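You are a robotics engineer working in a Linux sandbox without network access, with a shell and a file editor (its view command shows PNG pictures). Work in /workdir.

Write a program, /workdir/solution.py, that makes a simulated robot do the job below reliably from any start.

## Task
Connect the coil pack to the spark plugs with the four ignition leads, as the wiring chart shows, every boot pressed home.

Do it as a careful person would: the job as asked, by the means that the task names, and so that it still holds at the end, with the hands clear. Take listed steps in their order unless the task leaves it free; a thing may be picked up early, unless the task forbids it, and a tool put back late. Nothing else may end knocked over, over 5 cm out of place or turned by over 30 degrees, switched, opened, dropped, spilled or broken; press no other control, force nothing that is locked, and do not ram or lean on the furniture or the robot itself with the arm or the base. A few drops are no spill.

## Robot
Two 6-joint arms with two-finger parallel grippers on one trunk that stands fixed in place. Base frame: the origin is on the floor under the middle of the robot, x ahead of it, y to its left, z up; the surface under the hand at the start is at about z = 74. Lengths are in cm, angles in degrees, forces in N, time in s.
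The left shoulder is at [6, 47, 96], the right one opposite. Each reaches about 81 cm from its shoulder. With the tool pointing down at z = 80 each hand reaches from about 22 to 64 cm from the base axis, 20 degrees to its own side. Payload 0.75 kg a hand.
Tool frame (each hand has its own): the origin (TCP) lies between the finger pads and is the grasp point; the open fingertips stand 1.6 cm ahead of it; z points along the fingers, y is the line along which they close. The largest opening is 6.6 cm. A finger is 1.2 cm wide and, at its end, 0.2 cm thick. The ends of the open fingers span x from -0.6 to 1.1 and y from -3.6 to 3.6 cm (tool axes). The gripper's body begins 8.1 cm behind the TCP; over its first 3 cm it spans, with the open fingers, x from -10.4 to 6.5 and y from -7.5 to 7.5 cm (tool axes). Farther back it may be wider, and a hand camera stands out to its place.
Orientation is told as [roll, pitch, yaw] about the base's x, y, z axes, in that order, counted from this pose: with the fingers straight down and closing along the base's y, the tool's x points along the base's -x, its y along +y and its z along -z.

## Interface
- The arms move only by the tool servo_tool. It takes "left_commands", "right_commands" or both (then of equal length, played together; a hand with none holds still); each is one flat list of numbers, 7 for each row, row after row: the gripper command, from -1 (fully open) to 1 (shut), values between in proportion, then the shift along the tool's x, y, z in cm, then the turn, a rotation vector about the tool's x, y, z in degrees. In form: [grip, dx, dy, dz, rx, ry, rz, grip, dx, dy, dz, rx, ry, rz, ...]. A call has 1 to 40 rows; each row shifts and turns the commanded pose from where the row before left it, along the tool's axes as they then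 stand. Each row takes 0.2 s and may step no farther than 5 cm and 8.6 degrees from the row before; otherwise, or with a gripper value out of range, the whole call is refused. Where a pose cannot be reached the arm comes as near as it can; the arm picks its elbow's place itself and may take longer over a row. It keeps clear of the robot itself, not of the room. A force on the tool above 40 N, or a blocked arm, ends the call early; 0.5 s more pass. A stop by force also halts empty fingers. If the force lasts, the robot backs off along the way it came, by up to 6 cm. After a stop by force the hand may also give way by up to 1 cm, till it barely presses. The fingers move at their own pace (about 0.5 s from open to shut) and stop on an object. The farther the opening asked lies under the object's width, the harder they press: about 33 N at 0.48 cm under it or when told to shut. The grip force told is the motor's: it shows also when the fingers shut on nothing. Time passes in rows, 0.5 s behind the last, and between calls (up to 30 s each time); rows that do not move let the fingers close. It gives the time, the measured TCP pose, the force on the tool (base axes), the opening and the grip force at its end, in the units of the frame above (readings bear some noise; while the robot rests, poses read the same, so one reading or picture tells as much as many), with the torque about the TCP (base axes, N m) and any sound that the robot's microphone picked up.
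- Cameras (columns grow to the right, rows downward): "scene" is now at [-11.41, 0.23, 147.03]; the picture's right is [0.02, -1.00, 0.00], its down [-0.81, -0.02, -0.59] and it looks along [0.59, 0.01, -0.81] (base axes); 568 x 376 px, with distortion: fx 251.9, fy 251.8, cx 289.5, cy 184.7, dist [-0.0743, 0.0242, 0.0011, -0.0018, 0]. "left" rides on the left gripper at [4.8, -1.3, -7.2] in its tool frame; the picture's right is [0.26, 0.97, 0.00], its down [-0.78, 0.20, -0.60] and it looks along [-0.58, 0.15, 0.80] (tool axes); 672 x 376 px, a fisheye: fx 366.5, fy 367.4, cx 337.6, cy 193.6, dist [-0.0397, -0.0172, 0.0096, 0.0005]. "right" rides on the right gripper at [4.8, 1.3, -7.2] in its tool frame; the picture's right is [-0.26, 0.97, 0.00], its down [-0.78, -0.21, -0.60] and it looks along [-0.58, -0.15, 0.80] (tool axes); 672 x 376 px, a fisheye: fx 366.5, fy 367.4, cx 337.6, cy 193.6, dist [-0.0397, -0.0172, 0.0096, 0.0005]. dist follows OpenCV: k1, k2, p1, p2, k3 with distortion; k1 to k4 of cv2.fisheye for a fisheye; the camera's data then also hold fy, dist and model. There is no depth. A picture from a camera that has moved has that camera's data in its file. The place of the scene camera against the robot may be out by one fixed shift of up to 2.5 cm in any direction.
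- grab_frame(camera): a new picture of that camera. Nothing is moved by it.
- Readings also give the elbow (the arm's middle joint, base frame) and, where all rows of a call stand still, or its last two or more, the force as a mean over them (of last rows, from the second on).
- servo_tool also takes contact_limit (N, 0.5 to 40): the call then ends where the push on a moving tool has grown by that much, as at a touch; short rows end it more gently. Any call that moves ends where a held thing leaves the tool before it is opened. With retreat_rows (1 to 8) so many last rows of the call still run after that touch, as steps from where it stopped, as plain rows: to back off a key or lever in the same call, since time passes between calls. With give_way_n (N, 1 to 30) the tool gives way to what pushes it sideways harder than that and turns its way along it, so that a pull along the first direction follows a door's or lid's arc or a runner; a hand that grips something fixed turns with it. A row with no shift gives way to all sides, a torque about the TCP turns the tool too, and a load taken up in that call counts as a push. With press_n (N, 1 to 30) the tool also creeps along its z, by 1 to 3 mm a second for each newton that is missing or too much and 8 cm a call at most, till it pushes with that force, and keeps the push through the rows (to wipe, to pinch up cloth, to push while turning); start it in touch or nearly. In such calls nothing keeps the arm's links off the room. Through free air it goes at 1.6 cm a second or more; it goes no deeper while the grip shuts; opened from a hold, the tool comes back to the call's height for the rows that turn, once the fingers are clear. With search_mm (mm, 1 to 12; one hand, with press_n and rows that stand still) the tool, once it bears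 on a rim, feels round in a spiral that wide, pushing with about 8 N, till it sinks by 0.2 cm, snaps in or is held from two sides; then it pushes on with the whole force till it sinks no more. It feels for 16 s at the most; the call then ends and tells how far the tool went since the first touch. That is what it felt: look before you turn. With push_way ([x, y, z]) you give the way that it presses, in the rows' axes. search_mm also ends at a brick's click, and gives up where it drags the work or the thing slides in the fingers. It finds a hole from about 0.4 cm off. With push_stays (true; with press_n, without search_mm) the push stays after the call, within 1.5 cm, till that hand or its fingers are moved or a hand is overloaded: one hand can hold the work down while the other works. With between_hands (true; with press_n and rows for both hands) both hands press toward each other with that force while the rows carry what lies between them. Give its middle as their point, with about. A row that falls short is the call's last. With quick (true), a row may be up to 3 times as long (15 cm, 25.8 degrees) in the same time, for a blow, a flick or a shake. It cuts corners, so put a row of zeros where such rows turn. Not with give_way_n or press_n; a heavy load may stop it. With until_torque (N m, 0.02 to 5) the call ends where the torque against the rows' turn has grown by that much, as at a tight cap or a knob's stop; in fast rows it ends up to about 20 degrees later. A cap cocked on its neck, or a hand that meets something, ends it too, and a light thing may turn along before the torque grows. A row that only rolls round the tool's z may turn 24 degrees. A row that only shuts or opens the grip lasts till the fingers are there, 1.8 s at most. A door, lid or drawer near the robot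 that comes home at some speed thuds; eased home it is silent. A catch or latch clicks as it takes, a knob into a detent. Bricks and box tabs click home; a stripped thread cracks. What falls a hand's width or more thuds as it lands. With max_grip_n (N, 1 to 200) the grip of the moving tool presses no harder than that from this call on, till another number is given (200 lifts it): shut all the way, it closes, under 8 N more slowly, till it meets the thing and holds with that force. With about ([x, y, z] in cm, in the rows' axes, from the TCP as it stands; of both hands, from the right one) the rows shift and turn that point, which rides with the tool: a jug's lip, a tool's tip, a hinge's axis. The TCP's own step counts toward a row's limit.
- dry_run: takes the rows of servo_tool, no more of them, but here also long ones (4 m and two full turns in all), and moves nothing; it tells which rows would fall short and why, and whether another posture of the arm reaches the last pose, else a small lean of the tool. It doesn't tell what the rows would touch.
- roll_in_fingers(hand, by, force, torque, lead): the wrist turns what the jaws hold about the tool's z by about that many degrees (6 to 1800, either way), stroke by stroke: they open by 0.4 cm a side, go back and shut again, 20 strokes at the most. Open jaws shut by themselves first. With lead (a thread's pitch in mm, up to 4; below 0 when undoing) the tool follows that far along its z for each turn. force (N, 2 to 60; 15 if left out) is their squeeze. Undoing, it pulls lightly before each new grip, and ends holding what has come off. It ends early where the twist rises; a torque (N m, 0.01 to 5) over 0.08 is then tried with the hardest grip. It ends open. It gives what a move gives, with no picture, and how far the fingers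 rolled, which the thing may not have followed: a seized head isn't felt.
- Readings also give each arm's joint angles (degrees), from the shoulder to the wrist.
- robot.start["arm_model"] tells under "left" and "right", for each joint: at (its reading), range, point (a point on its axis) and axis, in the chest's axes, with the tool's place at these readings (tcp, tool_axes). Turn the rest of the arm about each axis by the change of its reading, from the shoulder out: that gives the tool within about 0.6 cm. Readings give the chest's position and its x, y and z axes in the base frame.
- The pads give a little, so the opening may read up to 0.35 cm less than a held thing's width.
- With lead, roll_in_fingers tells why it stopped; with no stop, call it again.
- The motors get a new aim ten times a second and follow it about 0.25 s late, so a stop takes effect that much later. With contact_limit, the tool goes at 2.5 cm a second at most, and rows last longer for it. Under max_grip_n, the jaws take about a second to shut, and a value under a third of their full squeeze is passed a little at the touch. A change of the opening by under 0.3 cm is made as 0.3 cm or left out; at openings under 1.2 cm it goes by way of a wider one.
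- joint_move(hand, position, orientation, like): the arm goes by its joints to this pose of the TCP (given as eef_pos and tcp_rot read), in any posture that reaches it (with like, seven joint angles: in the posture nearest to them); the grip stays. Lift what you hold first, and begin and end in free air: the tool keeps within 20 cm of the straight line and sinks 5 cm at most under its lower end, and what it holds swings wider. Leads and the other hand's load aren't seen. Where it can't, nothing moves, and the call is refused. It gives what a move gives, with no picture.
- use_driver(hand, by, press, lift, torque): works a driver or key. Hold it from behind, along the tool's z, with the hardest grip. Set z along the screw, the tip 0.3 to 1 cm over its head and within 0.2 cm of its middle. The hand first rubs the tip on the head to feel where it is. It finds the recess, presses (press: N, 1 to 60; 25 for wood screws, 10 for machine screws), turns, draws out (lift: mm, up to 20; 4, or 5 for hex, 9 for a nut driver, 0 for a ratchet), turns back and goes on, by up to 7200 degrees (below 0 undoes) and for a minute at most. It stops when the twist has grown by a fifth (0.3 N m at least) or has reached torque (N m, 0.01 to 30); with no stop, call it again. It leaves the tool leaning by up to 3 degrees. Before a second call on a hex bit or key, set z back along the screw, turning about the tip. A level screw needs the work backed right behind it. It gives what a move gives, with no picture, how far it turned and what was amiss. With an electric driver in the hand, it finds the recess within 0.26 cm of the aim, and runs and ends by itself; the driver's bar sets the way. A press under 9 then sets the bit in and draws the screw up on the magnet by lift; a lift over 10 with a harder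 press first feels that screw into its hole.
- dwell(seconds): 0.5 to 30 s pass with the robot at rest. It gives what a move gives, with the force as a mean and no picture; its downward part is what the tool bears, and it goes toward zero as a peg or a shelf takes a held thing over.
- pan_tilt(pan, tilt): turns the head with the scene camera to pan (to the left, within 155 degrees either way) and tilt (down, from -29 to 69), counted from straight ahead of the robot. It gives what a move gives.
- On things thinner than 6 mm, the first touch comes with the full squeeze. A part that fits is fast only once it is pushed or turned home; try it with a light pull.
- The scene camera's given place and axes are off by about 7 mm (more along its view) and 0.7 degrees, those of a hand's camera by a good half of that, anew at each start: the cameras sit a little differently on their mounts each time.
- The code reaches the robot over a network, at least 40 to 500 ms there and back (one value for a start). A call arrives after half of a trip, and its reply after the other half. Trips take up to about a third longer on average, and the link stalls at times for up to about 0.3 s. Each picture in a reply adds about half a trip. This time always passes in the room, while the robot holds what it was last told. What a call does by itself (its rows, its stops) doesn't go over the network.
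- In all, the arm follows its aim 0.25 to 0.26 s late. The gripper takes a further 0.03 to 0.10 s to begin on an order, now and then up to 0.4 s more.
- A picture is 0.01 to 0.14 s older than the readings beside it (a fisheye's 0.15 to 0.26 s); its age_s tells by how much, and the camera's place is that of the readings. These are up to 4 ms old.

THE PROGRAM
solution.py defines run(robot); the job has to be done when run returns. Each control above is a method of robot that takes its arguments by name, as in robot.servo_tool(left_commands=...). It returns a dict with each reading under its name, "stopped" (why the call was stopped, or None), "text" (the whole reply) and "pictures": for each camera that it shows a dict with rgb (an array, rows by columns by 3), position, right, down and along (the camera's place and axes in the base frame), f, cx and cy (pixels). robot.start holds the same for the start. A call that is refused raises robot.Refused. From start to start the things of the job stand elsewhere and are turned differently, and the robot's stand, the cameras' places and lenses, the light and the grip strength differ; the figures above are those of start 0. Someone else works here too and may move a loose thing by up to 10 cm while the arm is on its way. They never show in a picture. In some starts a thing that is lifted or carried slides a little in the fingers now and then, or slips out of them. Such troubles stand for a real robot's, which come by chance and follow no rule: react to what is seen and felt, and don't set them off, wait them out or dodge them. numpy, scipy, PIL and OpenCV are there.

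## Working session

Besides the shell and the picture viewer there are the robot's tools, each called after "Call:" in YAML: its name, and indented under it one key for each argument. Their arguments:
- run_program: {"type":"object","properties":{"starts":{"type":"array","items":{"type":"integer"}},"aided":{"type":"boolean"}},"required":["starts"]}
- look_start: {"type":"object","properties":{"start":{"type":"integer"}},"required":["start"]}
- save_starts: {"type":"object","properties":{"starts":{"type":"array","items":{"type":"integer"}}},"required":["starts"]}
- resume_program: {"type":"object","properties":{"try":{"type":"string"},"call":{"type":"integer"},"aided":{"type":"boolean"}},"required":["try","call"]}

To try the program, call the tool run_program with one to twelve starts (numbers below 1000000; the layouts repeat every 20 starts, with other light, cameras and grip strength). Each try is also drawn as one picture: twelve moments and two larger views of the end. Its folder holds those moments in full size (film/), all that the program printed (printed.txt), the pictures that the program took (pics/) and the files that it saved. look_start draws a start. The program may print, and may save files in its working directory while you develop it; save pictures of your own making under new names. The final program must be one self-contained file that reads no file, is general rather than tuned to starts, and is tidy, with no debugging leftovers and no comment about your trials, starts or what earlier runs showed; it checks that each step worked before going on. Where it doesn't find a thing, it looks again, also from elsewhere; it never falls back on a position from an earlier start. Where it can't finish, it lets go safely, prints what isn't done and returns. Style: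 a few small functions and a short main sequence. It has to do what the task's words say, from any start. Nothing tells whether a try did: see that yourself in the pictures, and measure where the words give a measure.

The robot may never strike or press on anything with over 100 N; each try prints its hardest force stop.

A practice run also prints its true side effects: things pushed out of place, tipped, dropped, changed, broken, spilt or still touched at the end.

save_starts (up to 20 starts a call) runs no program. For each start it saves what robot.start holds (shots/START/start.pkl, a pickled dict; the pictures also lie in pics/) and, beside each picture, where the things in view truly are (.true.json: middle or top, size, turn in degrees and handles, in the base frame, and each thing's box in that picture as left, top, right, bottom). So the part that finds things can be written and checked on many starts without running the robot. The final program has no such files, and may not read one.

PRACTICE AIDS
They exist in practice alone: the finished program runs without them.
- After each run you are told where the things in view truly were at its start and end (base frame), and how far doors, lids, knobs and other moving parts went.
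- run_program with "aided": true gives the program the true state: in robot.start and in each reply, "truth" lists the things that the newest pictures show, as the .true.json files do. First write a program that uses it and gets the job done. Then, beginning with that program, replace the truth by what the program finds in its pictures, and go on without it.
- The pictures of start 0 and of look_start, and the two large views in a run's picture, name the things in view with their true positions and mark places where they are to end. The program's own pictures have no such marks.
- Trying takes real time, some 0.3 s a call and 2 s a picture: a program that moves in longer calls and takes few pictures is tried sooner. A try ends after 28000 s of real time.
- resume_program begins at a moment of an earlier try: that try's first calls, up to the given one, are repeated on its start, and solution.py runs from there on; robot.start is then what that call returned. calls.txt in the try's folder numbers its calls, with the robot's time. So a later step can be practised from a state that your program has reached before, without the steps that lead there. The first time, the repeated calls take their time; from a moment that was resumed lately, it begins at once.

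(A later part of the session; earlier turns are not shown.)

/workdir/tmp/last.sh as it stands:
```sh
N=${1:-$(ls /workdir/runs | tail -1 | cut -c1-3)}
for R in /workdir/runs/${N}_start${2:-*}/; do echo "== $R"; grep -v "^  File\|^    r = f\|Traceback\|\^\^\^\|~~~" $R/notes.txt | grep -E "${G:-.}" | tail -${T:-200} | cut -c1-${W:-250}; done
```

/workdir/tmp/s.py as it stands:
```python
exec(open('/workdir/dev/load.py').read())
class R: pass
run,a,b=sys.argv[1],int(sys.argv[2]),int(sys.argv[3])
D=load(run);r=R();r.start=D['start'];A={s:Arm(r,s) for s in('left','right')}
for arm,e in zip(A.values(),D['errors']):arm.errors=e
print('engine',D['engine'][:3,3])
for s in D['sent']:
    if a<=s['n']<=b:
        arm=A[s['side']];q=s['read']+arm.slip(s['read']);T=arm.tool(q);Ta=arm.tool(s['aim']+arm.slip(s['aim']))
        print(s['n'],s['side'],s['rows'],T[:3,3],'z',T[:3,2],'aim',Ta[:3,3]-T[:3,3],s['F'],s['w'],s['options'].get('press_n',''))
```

```bash
cd /workdir; cat tmp/top.py tmp/v.py tmp/z.py; W=220 T=200 sh tmp/last.sh 035 19
```

```text
# top.py run k... : top views of surveys
exec(open('/workdir/dev/load.py').read())
D=load(sys.argv[1]);S=[l for l in D['log'] if l['tag']=='survey'];ims=[]
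for k in map(int,sys.argv[2:]):
    L=S[k];leads=unplain(L['leads']);c=np.vstack([l.cable for l in leads]).mean(0)
    V=D['views'][L['upto']-6:L['upto']]
    pts=np.vstack([l.cable for l in leads]);v=max(V,key=lambda v:v.sight(pts)[2].mean()+0.3*unit(v.eye-c)[2])
    ims.append(pic(v,[x for l in leads for x in (l.black,l.grey) if x],[]))
save('/workdir/tmp/a.png',tile(ims,2))
# v.py run tag [k] : show the views of the k-th log entry with this tag, cropped
exec(open('/workdir/dev/load.py').read())
run,tag=sys.argv[1:3];k=int(sys.argv[3]) if len(sys.argv)>3 else -1;nv=int(sys.argv[4]) if len(sys.argv)>4 else 4
D=load(run);L=[l for l in D['log'] if l['tag']==tag][k];V=D['views'][L['upto']-nv:L['upto']]
leads=unplain(L.get('leads',[]));boots=[b for b in unplain(L.get('boots',[]))+[x for l in leads for x in (l.black,l.grey)] if b]
for v in V:print(v.side,v.eye)
save('/workdir/tmp/a.png',tile([pic(v,boots,[l.cable for l in leads]) for v in V],2))
# z.py run x y z [nmax] : crops of the views that see this point from nearest
exec(open('/workdir/dev/load.py').read())
D=load(sys.argv[1]);p=np.array(list(map(float,sys.argv[2:5])));lo,hi=map(int,sys.argv[5:7]);ims=[]
V=[v for v in D['views'] if lo<=v.n<=hi]
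def ok(v):
    px=v.pixels(p);return (px>20).all() and (px<v.size-20).all() and (p-v.eye)@v.T[:3,2]>0
V=sorted([v for v in V if ok(v)],key=lambda v:norm(v.eye-p))[:int(sys.argv[7]) if len(sys.argv)>7 else 9]
for v in V:
    x,y=v.pixels(p).astype(int);im=np.pad(gam(v.rgb),((100,100),(100,100),(0,0)))[y+20:y+180,x:x+200][::-1,::-1]
    ims.append(cv2.resize(im,None,fx=2.2,fy=2.2,interpolation=cv2.INTER_CUBIC));print(v.n,v.eye)
save('/workdir/tmp/a.png',tile(ims,3))
== /workdir/runs/035_start19/
#58 t113 c7 wiring {'1': 'B', '2': 'D', '3': 'C', '4': 'A'} 2 engine [43.01  4.54] chart [52.53  7.39] -1.0
#58 t113 c7 STEP 2 False []
#77 t154 c24  survey 8 [black [27.4 36.4 75.2] [-0.81  0.58 -0.  ] s0.98 -> grey [27.3 30.5 74.8] [-0.81  0.59 -0.  ] s0.67 n37 top75] False
#77 t154 c24  survey 8 [black [18.7 45.1 75.3] [-0.93  0.38  0.  ] s0.97 -> grey [20.1 39.4 74.9] [-0.93  0.37  0.02] s0.71 n37 top75] False
#77 t154 c24  plan left black 1.0 head 144 pitch 62 q[ 30.  34. 109.  -3.  65.  -4.] [0.88 0.   0.47] 0.7
#77 t154 c25  plan left black 0.2 head 158 pitch 55 q[ 17.  28. 129.  -4.  58.  -3.] [0.82 0.   0.57] 0.7
#80 t175 c25  again 9 [-0.05  0.04 -0.18] [0.   0.   0.01] 1.10
#84 t181 c25  took [-0.01 -0.05 -0.01] w 1.58 32.7
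#85 t185 c25  hoisted [ 24.72  42.37 100.54] [-0.89  0.36 -0.26] head 158 pitch 70 q[ 16. -17. 121.  -2.  96.  -6.]
#85 t185 c26   route left 35 clear [ 4.5  10.98  3.65] ease 16 strain 10.9 top 104 roll -0.0 0.5
#87 t196 c26  carried head 25 pitch 35 q[ 65.  40.  76. -58.  75. 111.] [-0.16  0.21  2.  ] w 1.58
#95 t206 c28  measured 12 [ 0.2   0.05 -0.09] [ 0.02 -0.01 -0.03] 0.58 at [-0.38  0.21  1.86] [-0.04 -0.01 -1.  ] true [-0.41  0.68  1.8 ] [-0.05 -0.02 -1.  ]
#109 t224 c28  entered True [ 0.03  0.02 -2.69] [-0.    0.01 -1.  ] [-2.4, -1.2, 8.1] true [-0.1   0.44 -2.6 ] [-0.02 -0.01 -1.  ]
#112 t238 c28    call servo_tool {'press_n': 20, 'give_way_n': 1} {'heard': 'snap'} 
#113 t243 c28  pressed black 20 [ 0.01  0.05 -4.94] [-0.  0. -1.] [-2.2, 6.1, 14.5] true [-0.05  0.46 -4.8 ] [-0. -0. -1.]
#131 t272 c32  in_hole black 17 [ 0.02  0.01 -4.69] [ 0.01 -0.   -1.  ] 0.54
#139 t300 c37  inspected 2 19 [black [43.1  8.  76.8] [ 0.01 -0.   -1.  ] s0.54 -> grey [45.   6.2 81.5] [ 0.01  0.09 -1.  ] s0.43 n37 top102]
#139 t300 c37 STEP 2 False ['2']
#139 t300 c37  plan left grey 17.4 head 38 pitch 33 q[ 64.  61.  47. -55.  90. 106.] [0.8 0.  0.6] 1.2
#139 t300 c37  plan right grey 4.0 head 95 pitch 32 q[  41.   52.   66.   72.   46. -101.] [0.8 0.  0.6] 0.7
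#142 t306 c38  again 20 [-0.08  0.07 -0.03] [ 0.   -0.04 -0.  ] 0.63
#155 t319 c38  took [-0.01  0.1  -0.17] w 1.54 33.0
#156 t321 c39   route right 17 clear [1.13 2.97 1.47] ease 12 strain 0.0 top 91 roll -0.1 -0.0
#158 t328 c39  carried head 95 pitch 38 q[  49.   27.  110.   89.   34. -120.] [-0.01 -0.27  2.09] w 1.54
#166 t342 c41  measured 23 [-0.29 -0.13 -0.12] [-0.    0.02  0.01] 0.58 at [ 0.15 -0.14  2.39] [-0.02 -0.   -1.  ] true [0.2  0.23 2.44] [-0.02 -0.01 -1.  ]
#182 t361 c41    call servo_tool {'press_n': 7, 'give_way_n': 1} {'heard': 'snap'} 
#182 t361 c41  entered True [ 0.04  0.06 -1.35] [-0.   -0.01 -1.  ] [-1.9, -1.1, 11.7] true [ 0.03  0.35 -1.26] [-0. -0. -1.]
#187 t383 c41    call servo_tool {'press_n': 26, 'give_way_n': 1} {'stopped': 'stopped in row 9 (right hand): the force on the tool passed its limit at 47 N (the readings are from after the stop); the commanded pose is n
#190 t389 c41    call servo_tool {'press_n': 30, 'give_way_n': 1} {'stopped': 'stopped in row 2 (right hand): the force on the tool passed its limit at 42 N (the readings are from after the stop); the commanded pose is n
#192 t395 c41  pressed grey 30 [ 0.04  0.33 -2.22] [-0.01  0.03 -1.  ] [-3.4, -1.6, 15.2] true [ 0.    0.33 -1.36] [-0.02 -0.01 -1.  ]
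#210 t429 c48  in_hole black 28 [ 0.02  0.   -4.79] [ 0.01  0.   -1.  ] 0.53
#210 t429 c50  in_hole grey 28 [-0.02  0.   -1.34] [-0.02 -0.01 -1.  ] 0.37
#212 t443 c50 STEP 3 False ['2', 'D']
#232 t491 c68  survey 34 [black [ 18.3 -25.9  75.3] [-0.99 -0.14  0.01] s1.00 -> grey [ 22.4 -30.2  74.8] [-0.99 -0.14 -0.  ] s0.71 n37 top75] False
#232 t491 c68  survey 34 [black [ 33.2 -22.6  75.2] [-0.81 -0.58 -0.01] s0.99 -> grey [ 38.7 -24.5  74.8] [-0.83 -0.55 -0.02] s0.60 n37 top75] False
#232 t491 c68  plan right black 1.2 head -172 pitch 51 q[ 37.  38. 109.  19.  70.  16.] [0.78 0.   0.63] 0.7
#232 t491 c68  plan right black 27.2 head -168 pitch 66 q[36. 47. 78. 10. 77. -5.] [0.93 0.   0.37] 1.2
#235 t507 c68  again 35 [-0.17 -0.08 -0.16] [ 0.   -0.    0.03] 0.93
#239 t512 c69  took [-0.16 -0.15 -0.11] w 1.61 33.1
#240 t516 c69  hoisted [ 24.78 -25.38 100.16] [-0.96 -0.14 -0.25] head -171 pitch 65 q[ 40.   1. 104.  13.  96.  31.]
#240 t516 c69   route right 38 clear [4.39 7.13 3.65] ease 23 strain 8.3 top 105 roll -0.0 0.6
#242 t527 c70  carried head 106 pitch 40 q[ 39.  42.  70.  56.  59. -93.] [-0.31 -0.44  1.62] w 1.58
#250 t545 c72  measured 38 [ 0.05 -0.12 -0.01] [-0.   -0.01  0.  ] 0.64 at [-0.15 -0.43  1.58] [ 0.   -0.01 -1.  ] true [-0.04 -0.05  1.6 ] [ 0.01 -0.03 -1.  ]
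#267 t566 c72  entered True [ 0.02  0.12 -1.94] [-0.01  0.01 -1.  ] [-3.7, -2.6, 9.0] true [ 0.14  0.4  -1.9 ] [ 0.01 -0.02 -1.  ]
#271 t585 c72    call servo_tool {'press_n': 23, 'give_way_n': 1} {'heard': 'snap'} 
#272 t590 c72  pressed black 23 [-0.01  0.07 -4.86] [ 0.    0.01 -1.  ] [1.4, 4.6, 15.0] true [ 0.02  0.46 -4.8 ] [ 0. -0. -1.]
#290 t619 c76  in_hole black 43 [ 0.02  0.01 -4.78] [ 0.01  0.01 -1.  ] 0.46
#290 t619 c77  in_hole grey 43 [-0.02 -0.01 -1.32] [-0.03 -0.01 -1.  ] 0.34
#290 t619 c79  in_hole black 43 [ 0.01  0.01 -4.74] [ 0.  0. -1.] 0.54
#298 t649 c83  inspected 3 45 [black [43.   1.1 76.8] [ 0.  0. -1.] s0.54 -> grey [47.3  3.3 81.5] [ 0.07  0.03 -1.  ] s0.54 n37 top102]
#298 t649 c83 STEP 3 False ['2', '3', 'D']
#298 t649 c83  plan left grey 3.5 head -106 pitch 33 q[  31.   51.   68.   65.   64. -112.] [0.87 0.   0.5 ] 0.7
#298 t649 c83  plan right grey 8.4 head 103 pitch 42 q[ 38.  55.  52.  51.  60. -92.] [0.73 0.   0.68] 1.2
#301 t656 c84  again 46 [-0.03  0.   -0.19] [0.   0.02 0.  ] 0.82
#314 t669 c84  took [-0.06  0.02 -0.2 ] w 1.01 33.1
#315 t671 c85   route left 20 clear [1.8  2.93 1.87] ease 15 strain 0.0 top 91 roll -0.0 0.1
#317 t678 c85  carried head -95 pitch 31 q[  45.   27.  116.  102.   42. -136.] [-0.02  0.38  2.06] w 0.99
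#325 t690 c87  measured 49 [-0.17  0.03 -0.01] [-0.01 -0.01  0.02] 0.54 at [0.04 0.28 2.21] [-0.01 -0.01 -1.  ] true [-0.03 -3.26 -1.36] [-0.02 -0.01 -1.  ]
#341 t710 c87  entered True [ 0.01 -0.15 -1.02] [ 0.  0. -1.] [1.8, 1.5, 7.9] true [ 0.02  0.32 -0.96] [ 0.01 -0.01 -1.  ]
#342 t715 c87    call servo_tool {'press_n': 13, 'give_way_n': 1} {'heard': 'snap'} 
#343 t720 c87  pressed grey 13 [ 0.06 -0.13 -1.44] [ 0.01 -0.   -1.  ] [-0.1, 3.6, 14.8] true [ 0.02  0.32 -1.36] [ 0.01 -0.01 -1.  ]
#361 t752 c92  in_hole black 54 [ 0.04  0.01 -4.69] [ 0.01  0.   -1.  ] 0.50
#361 t752 c93  in_hole grey 54 [-0.02  0.02 -1.37] [-0.02 -0.01 -1.  ] 0.39
#361 t752 c95  in_hole black 54 [ 0.02  0.02 -4.67] [ 0.01  0.01 -1.  ] 0.45
#361 t752 c97  in_hole grey 54 [-0.01  0.01 -1.3 ] [-0.02 -0.   -1.  ] 0.53
#363 t769 c97 STEP 1 False ['2', '3', 'C', 'D']
#382 t813 c110  survey 60 [black [27.4 36.4 75.3] [-0.82  0.58  0.  ] s1.03 -> grey [27.3 30.5 74.8] [-0.82  0.58 -0.  ] s0.74 n37 top75] False
#382 t813 c111  plan left black 0.3 head 145 pitch 62 q[ 30.  35. 109.  -3.  65.  -3.] [0.88 0.   0.47] 0.7
#385 t826 c111  again 61 [-0.1   0.08 -0.1 ] [ 0.   -0.    0.02] 1.14
#390 t832 c111  took [ 0.07  0.06 -0.07] w 1.61 33.1
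#391 t836 c111  hoisted [ 32.6   32.61 100.31] [-0.79  0.56 -0.25] head 144 pitch 76 q[ 29.  -1. 103.  -1.  91.  -6.]
#391 t836 c112   route left 34 clear [4.53 4.55 3.65] ease 21 strain 0.0 top 100 roll -0.6 -0.0
#393 t846 c112  carried head -121 pitch 28 q[  19.   39.   84.   60.   83. -122.] [-0.42  0.38  1.38] w 1.61
#402 t866 c115  measured 64 [-0.02 -0.08 -0.15] [ 0.01 -0.01 -0.02] 0.56 at [-0.42  0.51  1.48] [-0.02  0.04 -1.  ] true [-0.35  0.87  1.6 ] [ 0.02  0.03 -1.  ]
#415 t883 c115  entered True [-0.19 -0.05 -2.56] [-0.02 -0.01 -1.  ] [-0.9, 2.6, 8.0] true [-0.08  0.51 -2.6 ] [ 0.01  0.01 -1.  ]
#417 t892 c115    call servo_tool {'press_n': 17, 'give_way_n': 1} {'heard': 'snap'} 
#418 t897 c115  pressed black 17 [-0.15 -0.18 -5.07] [-0.01 -0.03 -1.  ] [4.2, -0.5, 12.5] true [-0.11  0.46 -4.8 ] [ 0.  0. -1.]
#436 t926 c120  in_hole black 69 [ 0.01  0.04 -4.16] [ 0.02  0.02 -1.  ] 0.46
#445 t944 c123  in_hole black 72 [ 0.03  0.01 -4.73] [ 0.01  0.   -1.  ] 0.54
#445 t944 c125  in_hole grey 72 [-0.02 -0.01 -1.39] [-0.02 -0.01 -1.  ] 0.27
#454 t967 c128  in_hole grey 75 [-0.02  0.01 -1.37] [-0.03 -0.   -1.  ] 0.51
#454 t967 c130  in_hole black 75 [ 0.03  0.02 -4.75] [ 0.01  0.01 -1.  ] 0.44
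#454 t967 c131  in_hole grey 75 [-0.02  0.   -1.33] [-0.04  0.   -1.  ] 0.33
#454 t967 c133  in_hole black 75 [-0.    0.02 -4.22] [ 0.  0. -1.] 0.45
#463 t988 c137  in_hole black 78 [ 0.   -0.03 -4.77] [ 0. -0. -1.] 0.60
#471 t1015 c142  inspected 1 80 [black [43.1 15.  76.7] [ 0. -0. -1.] s0.60 -> grey [40.9 14.3 81.5] [ 0.21 -0.25 -0.95] s0.49 n37 top101]
#471 t1015 c142 STEP 1 False ['1', '2', '3', 'C', 'D']
#471 t1015 c142  plan left grey 3.7 head -0 pitch 32 q[ 62.  26. 119. -92.  48. 157.] [0.73 0.   0.68] 0.7
#471 t1015 c142  plan right grey 79.0 head 28 pitch 35 q[ 71.  60.  48. -56.  42.  53.] [0.8 0.  0.6] 1.2
#474 t1023 c144  again 81 [ 0.01 -0.1  -0.04] [-0.02 -0.02  0.  ] 0.90
#483 t1033 c144  took [-0.05 -0.13 -0.07] w 1.01 33.4
#484 t1034 c144   route left 74 clear [2.57 6.21 0.14] ease 11 strain 0.0 top 88 roll -0.3 0.0
#487 t1053 c144  carried head -85 pitch 44 q[  48.   18.  121.   88.   26. -115.] [-0.18  0.43  2.09] w 1.01
#495 t1064 c146  measured 84 [-0.08  0.06  0.04] [ 0.03  0.04 -0.03] 0.55 at [-0.08  0.33  2.11] [ 0.03  0.06 -1.  ] true [-0.01 -3.28 -1.36] [ 0.01 -0.01 -1.  ]
#514 t1086 c146  entered True [ 0.02 -0.14 -0.91] [ 0.   -0.03 -1.  ] [2.2, -1.1, 8.3] true [ 0.18  0.36 -0.76] [ 0.06 -0.04 -1.  ]
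#517 t1100 c146    call servo_tool {'press_n': 20, 'give_way_n': 1} {'heard': 'snap'} 
#518 t1105 c146  pressed grey 20 [-0.01 -0.18 -1.52] [-0.01 -0.   -1.  ] [2.7, -8.0, 11.4] true [ 0.03  0.31 -1.36] [ 0.03 -0.02 -1.  ]
#536 t1138 c151  in_hole black 89 [ 0.    0.   -4.72] [ 0.01  0.   -1.  ] 0.48
#536 t1138 c153  in_hole grey 89 [-0.01 -0.   -1.27] [-0.01 -0.02 -1.  ] 0.26
#545 t1161 c157  in_hole grey 92 [-0.    0.01 -1.37] [-0.02  0.   -1.  ] 0.49
#545 t1161 c159  in_hole black 92 [ 0.01  0.01 -4.77] [ 0.01  0.   -1.  ] 0.50
#545 t1161 c161  in_hole grey 92 [ 0.04  0.02 -1.43] [-0.01 -0.02 -1.  ] 0.26
#554 t1178 c163  in_hole grey 95 [-0.01 -0.   -1.39] [-0.02 -0.01 -1.  ] 0.42
#554 t1178 c165  in_hole black 95 [ 0.    0.01 -4.73] [ 0.01  0.01 -1.  ] 0.41
#554 t1178 c167  in_hole grey 95 [-0.03  0.02 -1.53] [-0.03 -0.02 -1.  ] 0.25
#563 t1202 c170  in_hole grey 98 [-0.03  0.01 -1.36] [-0.03 -0.01 -1.  ] 0.54
#565 t1214 c171 STEP 4 False ['1', '2', '3', 'B', 'C', 'D']
#584 t1249 c184  survey 104 [black [ 33.2 -22.6  75.2] [-0.82 -0.58 -0.01] s0.98 -> grey [ 38.6 -24.6  74.9] [-0.82 -0.57 -0.  ] s0.80 n37 top75] False
#584 t1249 c185  plan right black 4.2 head -168 pitch 66 q[36. 47. 78. 10. 77. -5.] [0.93 0.   0.37] 1.2
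#587 t1261 c185  again 105 [-0.08 -0.   -0.17] [ 0.   -0.   -0.01] 0.88
#596 t1270 c185  took [-0.1   0.02 -0.09] w 1.58 32.9
#597 t1274 c185  hoisted [ 38.68 -19.03 100.52] [-0.79 -0.56 -0.24] head 167 pitch 78 q[36. 20. 74.  9. 94. -2.]
#597 t1274 c186   route right 38 clear [ 4.62 12.93  3.65] ease 26 strain 0.0 top 101 roll 0.0 0.4
#599 t1285 c186  carried head 75 pitch 23 q[  35.   26.  112.  113.   41. -138.] [-0.16 -0.42  1.92] w 1.58
#607 t1301 c188  measured 108 [ 0.02 -0.06  0.07] [ 0.    0.01 -0.01] 0.69 at [-0.04 -0.35  1.9 ] [-0.02 -0.02 -1.  ] true [0.13 0.05 1.9 ] [-0.01 -0.03 -1.  ]
#623 t1321 c188  entered True [ 0.04  0.13 -2.63] [-0.    0.01 -1.  ] [-4.7, -3.3, 7.9] true [ 0.05  0.41 -2.6 ] [-0.01 -0.02 -1.  ]
#626 t1335 c188    call servo_tool {'press_n': 20, 'give_way_n': 1} {'heard': 'snap'} 
#627 t1340 c188  pressed black 20 [ 0.01  0.3  -4.87] [ 0.01  0.04 -1.  ] [-1.0, 4.8, 15.0] true [ 0.08  0.46 -4.8 ] [-0. -0. -1.]
#645 t1371 c193  in_hole black 113 [ 0.01  0.02 -4.7 ] [ 0.01  0.01 -1.  ] 0.52
#645 t1371 c195  in_hole grey 113 [ 0.   -0.03 -1.3 ] [-0.03  0.01 -1.  ] 0.20
#654 t1390 c199  in_hole grey 116 [-0.03 -0.01 -1.35] [-0.02 -0.02 -1.  ] 0.52
#654 t1390 c201  in_hole black 116 [ 0.01  0.02 -4.7 ] [ 0.01  0.01 -1.  ] 0.42
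#654 t1390 c203  in_hole grey 116 [-0.04 -0.01 -1.34] [-0.04  0.01 -1.  ] 0.22
#663 t1406 c205  in_hole grey 119 [-0.05  0.   -1.32] [-0.02 -0.01 -1.  ] 0.48
#663 t1406 c208  in_hole black 119 [ 0.  -0.  -4.7] [ 0.01 -0.   -1.  ] 0.36
#663 t1406 c209  in_hole grey 119 [-0.02  0.02 -1.31] [-0.03 -0.01 -1.  ] 0.27
#672 t1423 c212  in_hole grey 122 [-0.03 -0.01 -1.35] [-0.04 -0.02 -1.  ] 0.54
#672 t1423 c214  in_hole black 122 [ 0.01 -0.01 -4.72] [ 0.    0.01 -1.  ] 0.39
#680 t1458 c219  inspected 4 124 [black [42.9 -6.  76.8] [ 0.    0.01 -1.  ] s0.39 -> grey [49.1 -8.2 80.2] [ 0.12 -0.03 -0.99] s0.44 n37 top101]
#680 t1458 c219 STEP 4 False ['1', '2', '3', '4', 'B', 'C', 'D']
#680 t1458 c219  plan left grey 44.1 head -75 pitch 47 q[ 47.  56.  52.  32.  37. -58.] [0.64 0.   0.77] 1.2
#680 t1458 c220  plan right grey 9.8 head 66 pitch 42 q[  34.   34.   97.   77.   24. -108.] [0.73 0.   0.68] 1.2
#683 t1465 c220  again 125 [-0.02  0.13 -0.09] [-0.04  0.02 -0.  ] 0.51
#693 t1475 c220  took [-0.06  0.   -0.26] w 1.52 33.0
#694 t1476 c221   route right 55 clear [0.71 5.44 2.64] ease 13 strain 0.0 top 92 roll -0.2 0.2
#697 t1492 c221  carried head 3 pitch 43 q[ 80.  55.  53. -49.  69.  92.] [ 0.43 -0.61  1.47] w 1.52
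#705 t1503 c223  measured 128 [-0.11  0.11 -0.21] [-0.01  0.05  0.01] 0.68 at [ 0.36 -0.46  1.7 ] [ 0.01  0.03 -1.  ] true [ 0.09 -3.29 -1.36] [ 0.03 -0.02 -1.  ]
#722 t1523 c223  entered True [ 0.02  0.07 -0.86] [ 0.01 -0.   -1.  ] [-4.0, -13.1, 9.4] true [-0.13  0.45 -0.76] [-0.03  0.   -1.  ]
#725 t1538 c223    call servo_tool {'press_n': 20, 'give_way_n': 1} {'heard': 'snap'} 
#726 t1542 c223  pressed grey 20 [ 0.06  0.05 -1.52] [ 0.03  0.03 -1.  ] [2.9, 11.8, 13.6] true [-0.06  0.35 -1.36] [-0.  0. -1.]
#729 t1547 c223    call servo_tool {'contact_limit': 33} {'stopped': "stopped in row 2 (right hand): the force on the tool changed by as much as was asked; the commanded pose now lies on the row's line, as far along as t
#730 t1548 c223 PRINT Setback: the right arm was stopped (stopped in row 2 (right hand): the force on the tool changed by as much as was asked; the commanded pose now lies on the row's line, as far along as the tool got)
#736 t1560 c223    call servo_tool {'contact_limit': 33} {} ["right hand out of reach, approached as far as the arm can: row 1 (row 1: the arm would meet the robot's body; short by 0.6 cm and 0.0 degrees)"]
#737 t1561 c224   route right 28 clear [ 0.35 -0.68  0.25] ease 4 strain 0.0 top 109 roll -0.1 0.1
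#738 t1562 c224    call servo_tool {} {} ["right hand out of reach, approached as far as the arm can: row 1 (row 1: the arm would meet the robot's body; short by 1.5 cm and 2.0 degrees)"]
#739 t1563 c224    call servo_tool {} {} ["right hand out of reach, approached as far as the arm can: row 1 (row 1: the arm would meet the robot's body; short by 2.3 cm and 1.0 degrees)"]
#739 t1563 c225   route right 26 clear [ 0.4  -0.7   0.24] ease 4 strain 0.0 top 106 roll -0.1 0.1
#740 t1565 c225    call servo_tool {} {} ["right hand out of reach, approached as far as the arm can: row 1 (row 1: the arm would meet the robot's body; short by 2.1 cm and 3.0 degrees)"]
#741 t1566 c225    call servo_tool {} {} ["right hand out of reach, approached as far as the arm can: row 1 (row 1: the arm would meet the robot's body; short by 2.4 cm and 1.0 degrees)"]
#741 t1566 c226   route right 26 clear [ 0.41 -0.72  0.25] ease 4 strain 0.0 top 104 roll -0.3 0.1
#742 t1568 c226    call servo_tool {} {} ["right hand out of reach, approached as far as the arm can: row 1 (row 1: the arm would meet the robot's body; short by 2.4 cm and 3.0 degrees)"]
#743 t1569 c226    call servo_tool {} {} ["right hand out of reach, approached as far as the arm can: row 1 (row 1: the arm would meet the robot's body; short by 2.4 cm and 1.0 degrees)"]
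#743 t1569 c226   route right 8 clear [-0.02 -0.54 -0.22] ease 3 strain 0.0 top 97 roll -0.1 0.1
#744 t1571 c226    call servo_tool {} {} ["right hand out of reach, approached as far as the arm can: row 1 (row 1: the arm would meet the robot's body; short by 2.3 cm and 2.0 degrees)"]
#744 t1571 c226 PRINT Setback: the right arm was stopped (out of reach)
#745 t1572 c227   route right 26 clear [ 0.06 -0.9   0.3 ] ease 3 strain 0.0 top 108 roll -0.0 0.1
#746 t1574 c227    call servo_tool {} {} ["right hand out of reach, approached as far as the arm can: row 1 (row 1: the arm would meet the robot's body; short by 2.2 cm and 2.0 degrees)"]
#747 t1575 c227    call servo_tool {} {} ["right hand out of reach, approached as far as the arm can: row 1 (row 1: the arm would meet the robot's body; short by 2.4 cm and 1.0 degrees)"]
#747 t1575 c228   route right 27 clear [ 0.06 -0.9   0.32] ease 3 strain 0.0 top 108 roll -0.0 0.1
#748 t1577 c228    call servo_tool {} {} ["right hand out of reach, approached as far as the arm can: row 1 (row 1: the arm would meet the robot's body; short by 1.9 cm and 3.0 degrees)"]
#749 t1578 c228    call servo_tool {} {} ["right hand out of reach, approached as far as the arm can: row 1 (row 1: the arm would meet the robot's body; short by 2.4 cm and 1.0 degrees)"]
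#749 t1578 c229   route right 26 clear [ 0.04 -1.07  0.31] ease 4 strain 0.0 top 104 roll -0.0 0.1
#750 t1580 c229    call servo_tool {} {} ["right hand out of reach, approached as far as the arm can: row 1 (row 1: the arm would meet the robot's body; short by 1.6 cm and 2.0 degrees)"]
#751 t1581 c229    call servo_tool {} {} ["right hand out of reach, approached as far as the arm can: row 1 (row 1: the arm would meet the robot's body; short by 2.4 cm and 1.0 degrees)"]
#751 t1581 c230   route right 18 clear [ 0.02 -0.64  0.13] ease 3 strain 0.0 top 102 roll -0.0 0.5
#752 t1583 c230    call servo_tool {} {} ["right hand out of reach, approached as far as the arm can: row 1 (row 1: the arm would meet the robot's body; short by 2.1 cm and 2.0 degrees)"]
#752 t1583 c230 PRINT Setback: the right arm was stopped (out of reach)
#753 t1584 c231   route right 28 clear [ 0.02 -0.76  0.22] ease 3 strain 0.0 top 110 roll -0.0 0.1
#754 t1586 c231    call servo_tool {} {} ["right hand out of reach, approached as far as the arm can: row 1 (row 1: the arm would meet the robot's body; short by 2.0 cm and 2.0 degrees)"]
#755 t1587 c231    call servo_tool {} {} ["right hand out of reach, approached as far as the arm can: row 1 (row 1: the arm would meet the robot's body; short by 2.5 cm and 1.0 degrees)"]
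#755 t1587 c232   route right 26 clear [ 0.15 -0.94  0.3 ] ease 3 strain 0.0 top 106 roll -0.2 0.0
#756 t1589 c232    call servo_tool {} {} ["right hand out of reach, approached as far as the arm can: row 1 (row 1: the arm would meet the robot's body; short by 2.3 cm and 2.0 degrees)"]
#757 t1590 c232    call servo_tool {} {} ["right hand out of reach, approached as far as the arm can: row 1 (row 1: the arm would meet the robot's body; short by 2.3 cm and 1.0 degrees)"]
#757 t1590 c233   route right 27 clear [ 0.06 -1.09  0.3 ] ease 3 strain 0.0 top 109 roll -0.1 0.1
#758 t1592 c233    call servo_tool {} {} ["right hand out of reach, approached as far as the arm can: row 1 (row 1: the arm would meet the robot's body; short by 2.1 cm and 2.0 degrees)"]
#759 t1593 c233    call servo_tool {} {} ["right hand out of reach, approached as far as the arm can: row 1 (row 1: the arm would meet the robot's body; short by 2.4 cm and 1.0 degrees)"]
#759 t1593 c234   route right 9 clear [-0.09 -0.58  0.09] ease 3 strain 0.0 top 100 roll -0.0 0.2
#760 t1595 c234    call servo_tool {} {'stopped': 'stopped in row 4 (right hand): the force on the tool passed its limit at 40 N (the readings are from after the stop); the commanded pose is now the measured one'} 
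#760 t1595 c234 PRINT Setback: the right arm was stopped (stopped in row 4 (right hand): the force on the tool passed its limit at 40 N (the readings are from after the stop); the commanded pose is now the measured one)
#761 t1596 c235   route right 25 clear [ 0.54 -0.61  0.37] ease 4 strain 0.0 top 105 roll -0.0 0.1
#762 t1598 c235    call servo_tool {} {'stopped': "stopped in row 1 (right hand): the arm was blocked (arm near the robot's body); the commanded pose is now the measured one"} 
#763 t1599 c235    call servo_tool {} {'stopped': 'stopped in row 2 (right hand): the force on the tool passed its limit at 40 N (the readings are from after the stop); the commanded pose is now the measured one'} 
#763 t1599 c236   route right 25 clear [ 0.6  -0.8   0.22] ease 7 strain 0.0 top 104 roll -0.4 0.0
#766 t1608 c236 END ['1', '2', '3', '4', 'A', 'B', 'C', 'D']
```

```bash
cd /workdir; ls runs/035_start19 runs/035_start19/film; python tmp/s.py 035_start19 720 766 | cut -c1-200; sed -n '729,732p;760,764p' runs/035_start19/calls.txt | cut -c1-400
```

```text
runs/035_start19:
calls.txt
film
film.png
log.pkl
notes.txt
pics
printed.txt
solution.py

runs/035_start19/film:
00_0s.png
01_45s.png
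02_98s.png
03_144s.png
04_243s.png
05_388s.png
06_596s.png
07_769s.png
08_961s.png
09_1129s.png
10_1351s.png
11_1608s.png
engine [43.01  4.54 74.  ]
720 right 1 [30.07 10.16 83.65] z [ 0.72  0.02 -0.69] aim [-0.06  0.28  0.63] [-2.9, -15.9, 5.7] 1.54 
721 right 1 [30.07 10.18 83.26] z [ 0.73  0.02 -0.69] aim [ 0.14 -0.07  0.18] [0.3, 6.8, 7.6] 1.54 
722 right 21 [30.03 10.18 83.2 ] z [ 0.73  0.02 -0.68] aim [ 0.17 -0.06  0.23] [-4.0, -13.1, 9.4] 1.54 7
723 right 21 [30.06 10.18 83.  ] z [ 0.73  0.02 -0.68] aim [-0.03 -0.    0.2 ] [-0.3, 8.1, 14.0] 1.54 13
724 right 21 [30.04 10.14 82.79] z [ 0.74  0.03 -0.68] aim [0.02 0.04 0.21] [-0.9, 1.9, 17.9] 1.54 17
725 right 21 [30.02 10.11 82.56] z [ 0.74  0.04 -0.67] aim [0.02 0.02 0.23] [0.3, 6.2, 19.9] 1.54 20
726 right 21 [30.02 10.03 82.53] z [ 0.74  0.06 -0.67] aim [0.01 0.06 0.01] [2.9, 11.8, 13.6] 1.54 13
728 right 2 [29.85  9.75 81.61] z [ 0.73  0.05 -0.68] aim [0.16 0.28 0.93] [-1.7, -4.9, 2.8] 2.64 
732 left 28 [ 28.77  40.16 103.87] z [-0.  0. -1.] aim [ 0.22 -0.15  0.48] [0.2, -0.1, -2.3] 6.56 
735 right 2 [28.83  9.73 80.57] z [ 0.72  0.05 -0.69] aim [ 0.54 -0.23  0.23] [-2.3, -8.4, 0.7] 4.14 
764 right 25 [ 28.74 -39.89 104.03] z [ 0.01  0.02 -1.  ] aim [ 0.25 -0.11  0.33] [3.9, 1.9, 2.1] 6.6 
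729 1546.9 s servo_tool
730 1547.7 s joint_move
731 1548.6 s joint_move
732 1554.9 s servo_tool
760 1594.9 s servo_tool
761 1595.9 s joint_move
762 1597.8 s servo_tool
763 1599.1 s servo_tool
764 1606.0 s servo_tool
```

View /workdir/runs/035_start19/film.png

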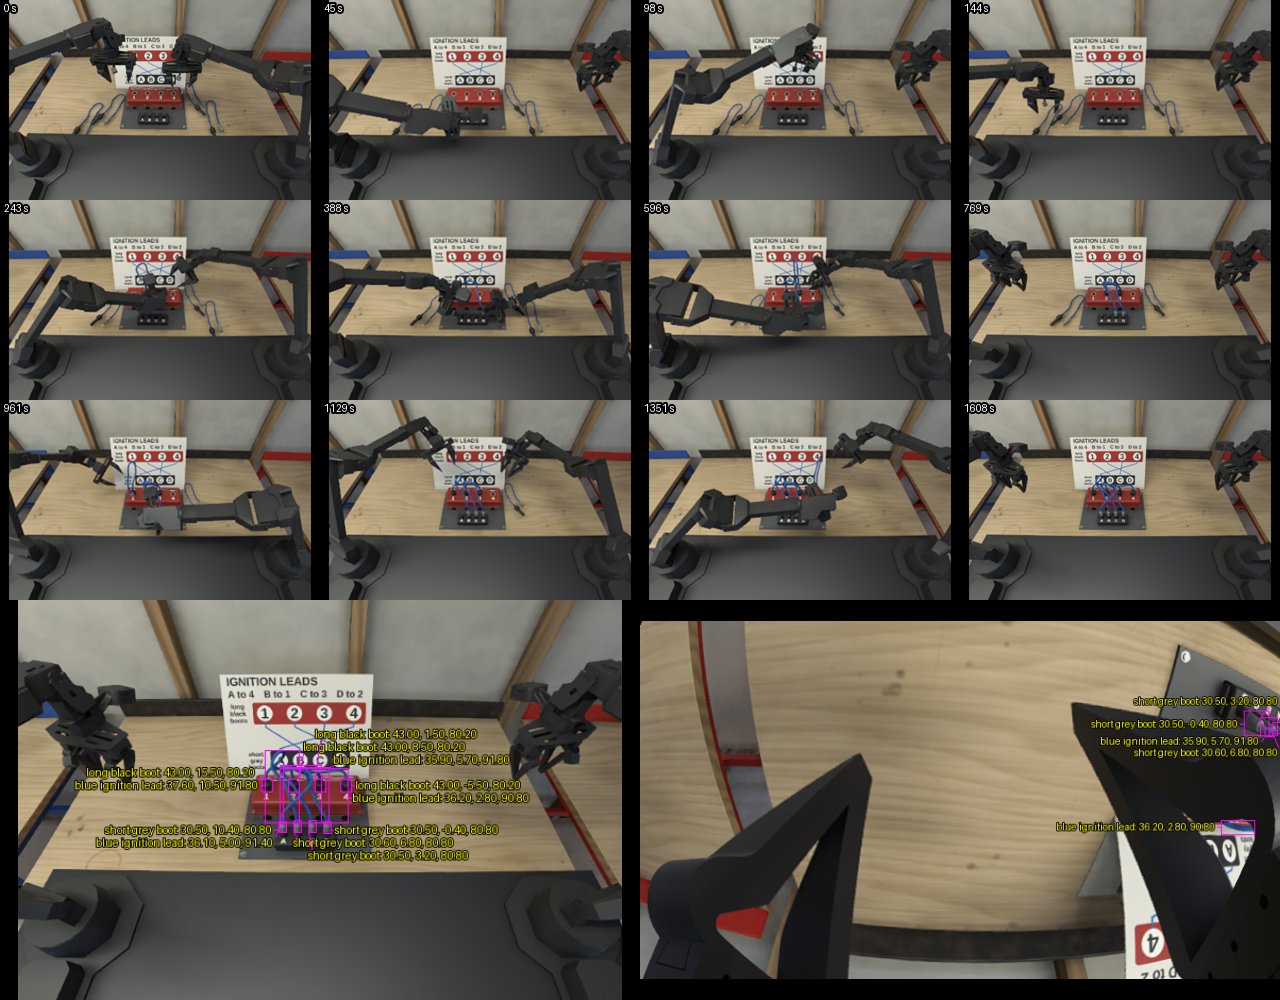

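View /workdir/runs/044_start6/sheet.png

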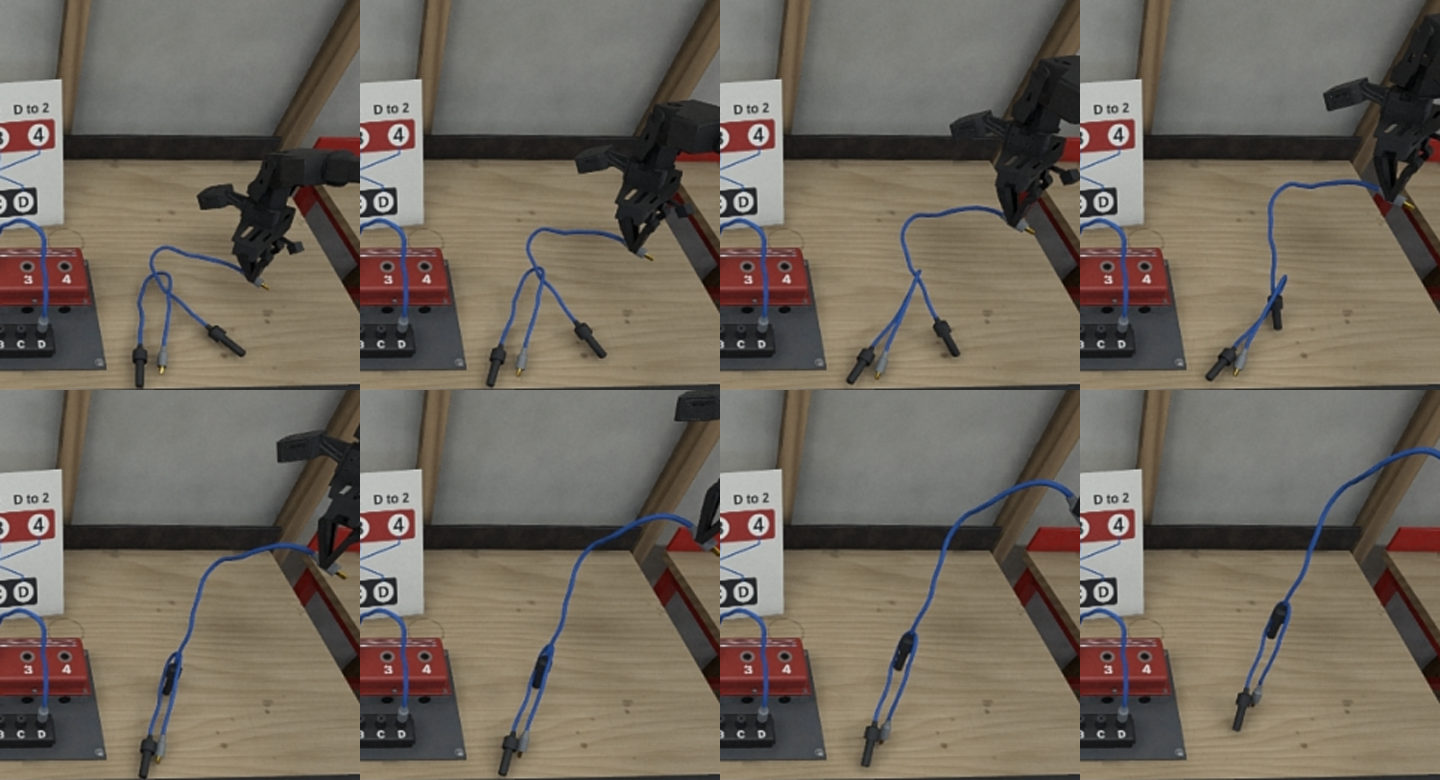

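```bash
cd /workdir; cat dev/lift.py; cat runs/044_start6/printed.txt | cut -c1-260; G="survey|MOVE|STEP|PRINT" W=200 sh tmp/last.sh 035 6 | head -60
```

```text
K=0
RUN,CALL,SIDE='035_start6',235,1
PICS=[]
def snap(cell,tag=''):
    r=cell.robot.grab_frame(camera='scene');p=r['pictures']['scene']['rgb'];PICS.append(p)
    print(tag,[(b[0],b[1].round().tolist()) for b in truth_boots(r.get('truth')) if b[1][1]*(1-2*SIDE)>18])
def sheet(x0,x1,y0,y1,cols=4,z=2):
    ims=[cv2.resize(p[y0:y1,x0:x1],None,fx=z,fy=z,interpolation=cv2.INTER_CUBIC) for p in PICS]
    while len(ims)%cols: ims.append(ims[0]*0)
    cv2.imwrite('sheet.png',np.vstack([np.hstack(ims[i:i+cols]) for i in range(0,len(ims),cols)])[...,::-1])
def run(robot):
    D=pickle.load(open(f'/workdir/runs/{RUN}/log.pkl','rb'))
    robot=Spy(robot);cell=restore(robot,RUN,max(k for k in D['states'] if k<=CALL));robot.n=CALL;arm=cell.arms[SIDE];arm.opening=0;arm.relax()
    let_go(cell,arm,4)
    leads=unplain([l for l in D['log'] if l['tag']=='survey' and l['n']<=CALL][-1]['leads']);cell.loose[arm]=leads;cell.mind()
    grasp=best_grasp(cell,[arm],[leads[K].grey],None,ANY_TILT);take(cell,grasp);cell.loose[arm]=[];cell.mind()
    T=arm.T;dip=np.cross(grasp.boot.way,-UP)
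    for up,a,inw in ((12,0,0),(20,0,0),(26,0,0),(31,0,0),(35,10,2),(39,20,4),(43,30,6),(47,35,8)):
        G_=pose(turn(a*dip)@T[:3,:3],T[:3,3]+up*UP);print(arm.ease(arm.solve(G_)),hd(arm,G_))
        with suppress(Trouble): arm.line(G_,step=1.5)
        snap(cell,f'up {up} {a}')
    sheet(300,540,0,260,z=1.5)
37.155618928218416 head -155 pitch 75 q[  5.  12. 113.  -6.  70. -36.]
up 12 0 [('black', [25.0, -28.0, 75.0]), ('grey', [26.0, -32.0, 75.0]), ('black', [30.0, -45.0, 75.0]), ('grey', [35.0, -47.0, 87.0])]
34.958373786264076 head -155 pitch 75 q[  5.   5. 105.  -5.  84. -37.]
up 20 0 [('black', [25.0, -27.0, 75.0]), ('grey', [26.0, -32.0, 75.0]), ('black', [30.0, -45.0, 76.0]), ('grey', [35.0, -47.0, 94.0])]
23.90326688883313 head -155 pitch 75 q[  5.   2.  97.  -5.  95. -38.]
up 26 0 [('black', [25.0, -28.0, 75.0]), ('grey', [25.0, -31.0, 75.0]), ('black', [30.0, -44.0, 76.0]), ('grey', [35.0, -48.0, 100.0])]
14.519784947045807 head -155 pitch 75 q[  5.   1.  88.  -5. 104. -39.]
up 31 0 [('black', [26.0, -28.0, 75.0]), ('grey', [26.0, -31.0, 75.0]), ('black', [35.0, -40.0, 77.0]), ('grey', [35.0, -48.0, 105.0])]
14.459579214796406 head 178 pitch 84 q[  1.  -3.  85.   0. 105. -42.]
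up 35 10 [('black', [25.0, -29.0, 75.0]), ('grey', [26.0, -31.0, 75.0]), ('black', [40.0, -36.0, 78.0]), ('grey', [36.0, -47.0, 109.0])]
14.230344152870785 head 80 pitch 83 q[ -3.  -6.  81.   7. 105. -45.]
up 39 20 [('black', [25.0, -29.0, 76.0]), ('grey', [27.0, -32.0, 76.0]), ('black', [39.0, -36.0, 82.0]), ('grey', [36.0, -47.0, 113.0])]
13.936409973451305 head 58 pitch 74 q[ -8.  -9.  76.  15. 105. -47.]
up 43 30 [('black', [27.0, -29.0, 76.0]), ('grey', [29.0, -33.0, 76.0]), ('black', [39.0, -35.0, 87.0]), ('grey', [36.0, -47.0, 117.0])]
9.644792986878699 head 55 pitch 69 q[-10.  -7.  67.  20. 109. -46.]
up 47 35 [('black', [34.0, -33.0, 77.0]), ('grey', [37.0, -36.0, 77.0]), ('black', [43.0, -38.0, 90.0]), ('grey', [36.0, -47.0, 120.0])]
== /workdir/runs/035_start6/
#58 t108 c7 STEP 2 False []
#77 t148 c28  survey 8 [black [30.2 22.5 75.1] [-1.    0.02 -0.01] s0.98 -> grey [33.5 17.6 74.7] [-1.    0.03 -0.  ] s0.78 n37 top75] False
#77 t148 c28  survey 8 [black [25.4 30.3 75.2] [-0.98 -0.2  -0.  ] s0.91 -> grey [29.6 26.3 74.6] [-0.98 -0.2  -0.02] s0.67 n37 top75] False
#144 t286 c39 STEP 2 False ['2']
#208 t392 c49 STEP 3 False ['2', 'D']
#228 t442 c66  survey 34 [black [ 29.6 -48.   75.2] [-0.72 -0.7  -0.01] s0.97 -> grey [ 35.1 -48.6  74.7] [-0.74 -0.67 -0.01] s0.81 n37 top75] True
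#228 t442 c66  survey 34 [black [ 22.7 -27.2  75. ] [-0.98  0.19 -0.03] s0.94 -> grey [ 25.3 -31.4  74.6] [-0.96  0.26 -0.07] s0.63 n37 top76] True
#228 t442 c66  MOVE_LEAD
#258 t520 c78 STEP 3 False ['2', 'D']
#277 t557 c93  survey 46 [black [ 26.7 -44.9  74.8] [-0.97 -0.22 -0.09] s0.99 -> grey [ 38.  -56.5  74.8] [-0.66 -0.75 -0.02] s0.56 n37 top76] True
#277 t557 c93  survey 46 [black [ 29.  -27.6  76.4] [-0.8   0.58  0.19] s0.84 -> grey [ 30.7 -33.   74.6] [-0.98  0.14 -0.13] s0.67 n37 top76] True
#277 t557 c93  MOVE_LEAD
#307 t638 c104 STEP 3 False ['2', 'D']
#326 t682 c117  survey 58 [black [ 26.7 -49.   74.7] [-0.98 -0.18 -0.09] s1.07 -> grey [ 36.7 -60.5  74.8] [-0.74 -0.67 -0.  ] s0.55 n37 top76] True
#326 t682 c117  survey 58 [black [ 30.1 -29.2  75.9] [-0.69  0.71  0.13] s0.78 -> grey [ 30.8 -34.9  74.5] [-0.94  0.32 -0.12] s0.67 n37 top76] True
#326 t682 c117  MOVE_LEAD
#359 t760 c128 STEP 3 False ['2', 'D']
#379 t807 c142  survey 70 [black [ 26.9 -48.3  74.7] [-0.99 -0.08 -0.1 ] s0.95 -> grey [ 36.2 -61.   74.7] [-0.78 -0.63 -0.01] s0.53 n37 top76] True
#379 t807 c142  survey 70 [black [ 30.7 -30.1  75.8] [-0.68  0.73  0.09] s0.76 -> grey [ 36.2 -61.   74.7] [-0.78 -0.63 -0.01] s0.53 n39 top75] True
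#379 t807 c142  MOVE_LEAD
#394 t832 c145 PRINT Setback: the right arm was stopped (stopped in row 1 (right hand): the force on the tool passed its limit at 40 N (the readings are from after the stop); the commanded pose is now
#417 t886 c151 STEP 3 False ['2', 'D']
#437 t929 c164  survey 82 [black [ 27.  -48.3  74.7] [-0.99 -0.09 -0.1 ] s0.90 -> grey [ 36.2 -60.9  74.8] [-0.78 -0.62 -0.01] s0.72 n37 top76] True
#437 t929 c164  survey 82 [black [ 31.1 -29.7  75.9] [-0.65  0.75  0.1 ] s0.84 -> grey [ 31.1 -36.   74.6] [-0.94  0.31 -0.11] s0.74 n37 top76] True
#437 t929 c164  MOVE_LEAD
#469 t1007 c175 STEP 3 False ['2', 'D']
#488 t1040 c190  survey 94 [black [ 31.3 -31.1  75.9] [-0.65  0.75  0.09] s0.97 -> grey [ 31.5 -36.7  74.6] [-0.93  0.35 -0.12] s0.72 n37 top76] True
#488 t1040 c190  survey 94 [black [ 26.8 -48.   74.8] [-1.    0.   -0.09] s0.97 -> grey [ 34.9 -61.3  74.8] [-0.83 -0.56  0.  ] s0.63 n37 top76] True
#488 t1040 c190  MOVE_LEAD
#518 t1119 c201 STEP 3 False ['2', 'D']
#538 t1158 c215  survey 106 [black [ 30.3 -27.2  74.7] [-0.99  0.09 -0.11] s0.95 -> grey [ 36.8 -35.6  76.3] [-0.9  -0.44  0.06] s0.80 n38 top76] True
#538 t1158 c215  survey 106 [black [ 32.4 -31.7  75.6] [-1.    0.08  0.05] s0.84 -> grey [ 36.8 -35.6  76.3] [-0.9  -0.44  0.06] s0.80 n36 top76] True
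#538 t1158 c215  MOVE_LEAD
#569 t1232 c224 STEP 3 False ['2', 'D']
#588 t1263 c238  survey 118 [black [ 27.7 -41.   74.7] [-0.87  0.49 -0.1 ] s0.99 -> grey [ 45.9 -36.5  74.7] [ 0.33  0.94 -0.09] s0.44 n37 top76] True
#588 t1263 c238  survey 118 [black [ 32.2 -31.5  75.8] [-0.78  0.62  0.09] s0.79 -> None n37 top76] True
#588 t1263 c238  MOVE_LEAD
#618 t1342 c248 STEP 3 False ['2', 'D']
#637 t1385 c261  survey 130 [black [ 31.1 -27.6  75. ] [-1.    0.01 -0.03] s0.82 -> grey [ 35.9 -35.7  74.7] [-0.98 -0.19 -0.  ] s0.71 n37 top75] False
#637 t1385 c261  survey 130 [black [ 30.4 -32.9  75.7] [-0.76  0.65  0.07] s0.65 -> grey [ 31.5 -38.6  74.4] [-0.97  0.2  -0.15] s0.43 n37 top76] False
#702 t1537 c277 STEP 1 False ['2', '3', 'D']
#721 t1580 c291  survey 147 [black [25.3 30.3 75.2] [-0.98 -0.2   0.01] s1.02 -> grey [29.6 26.3 74.6] [-0.98 -0.2  -0.02] s0.66 n37 top75] False
#806 t1766 c321 STEP 1 False ['1', '2', '3', 'D']
#892 t1952 c352 STEP 4 False ['1', '2', '3', 'B', 'D']
#911 t1994 c363  survey 186 [black [ 30.3 -32.9  75.7] [-0.76  0.65  0.07] s0.77 -> grey [ 31.4 -38.5  74.5] [-0.96  0.21 -0.16] s0.69 n37 top77] False
#999 t2211 c402 STEP 4 False ['1', '2', '3', '4', 'B', 'D']
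#999 t2211 c402 PRINT Setback: the short grey boot is not in sight
#1039 t2305 c429 STEP 4 False ['1', '2', '3', '4', 'B', 'D']
#1124 t2472 c463 STEP 3 False ['1', '2', '3', '4', 'A', 'B', 'D']
```

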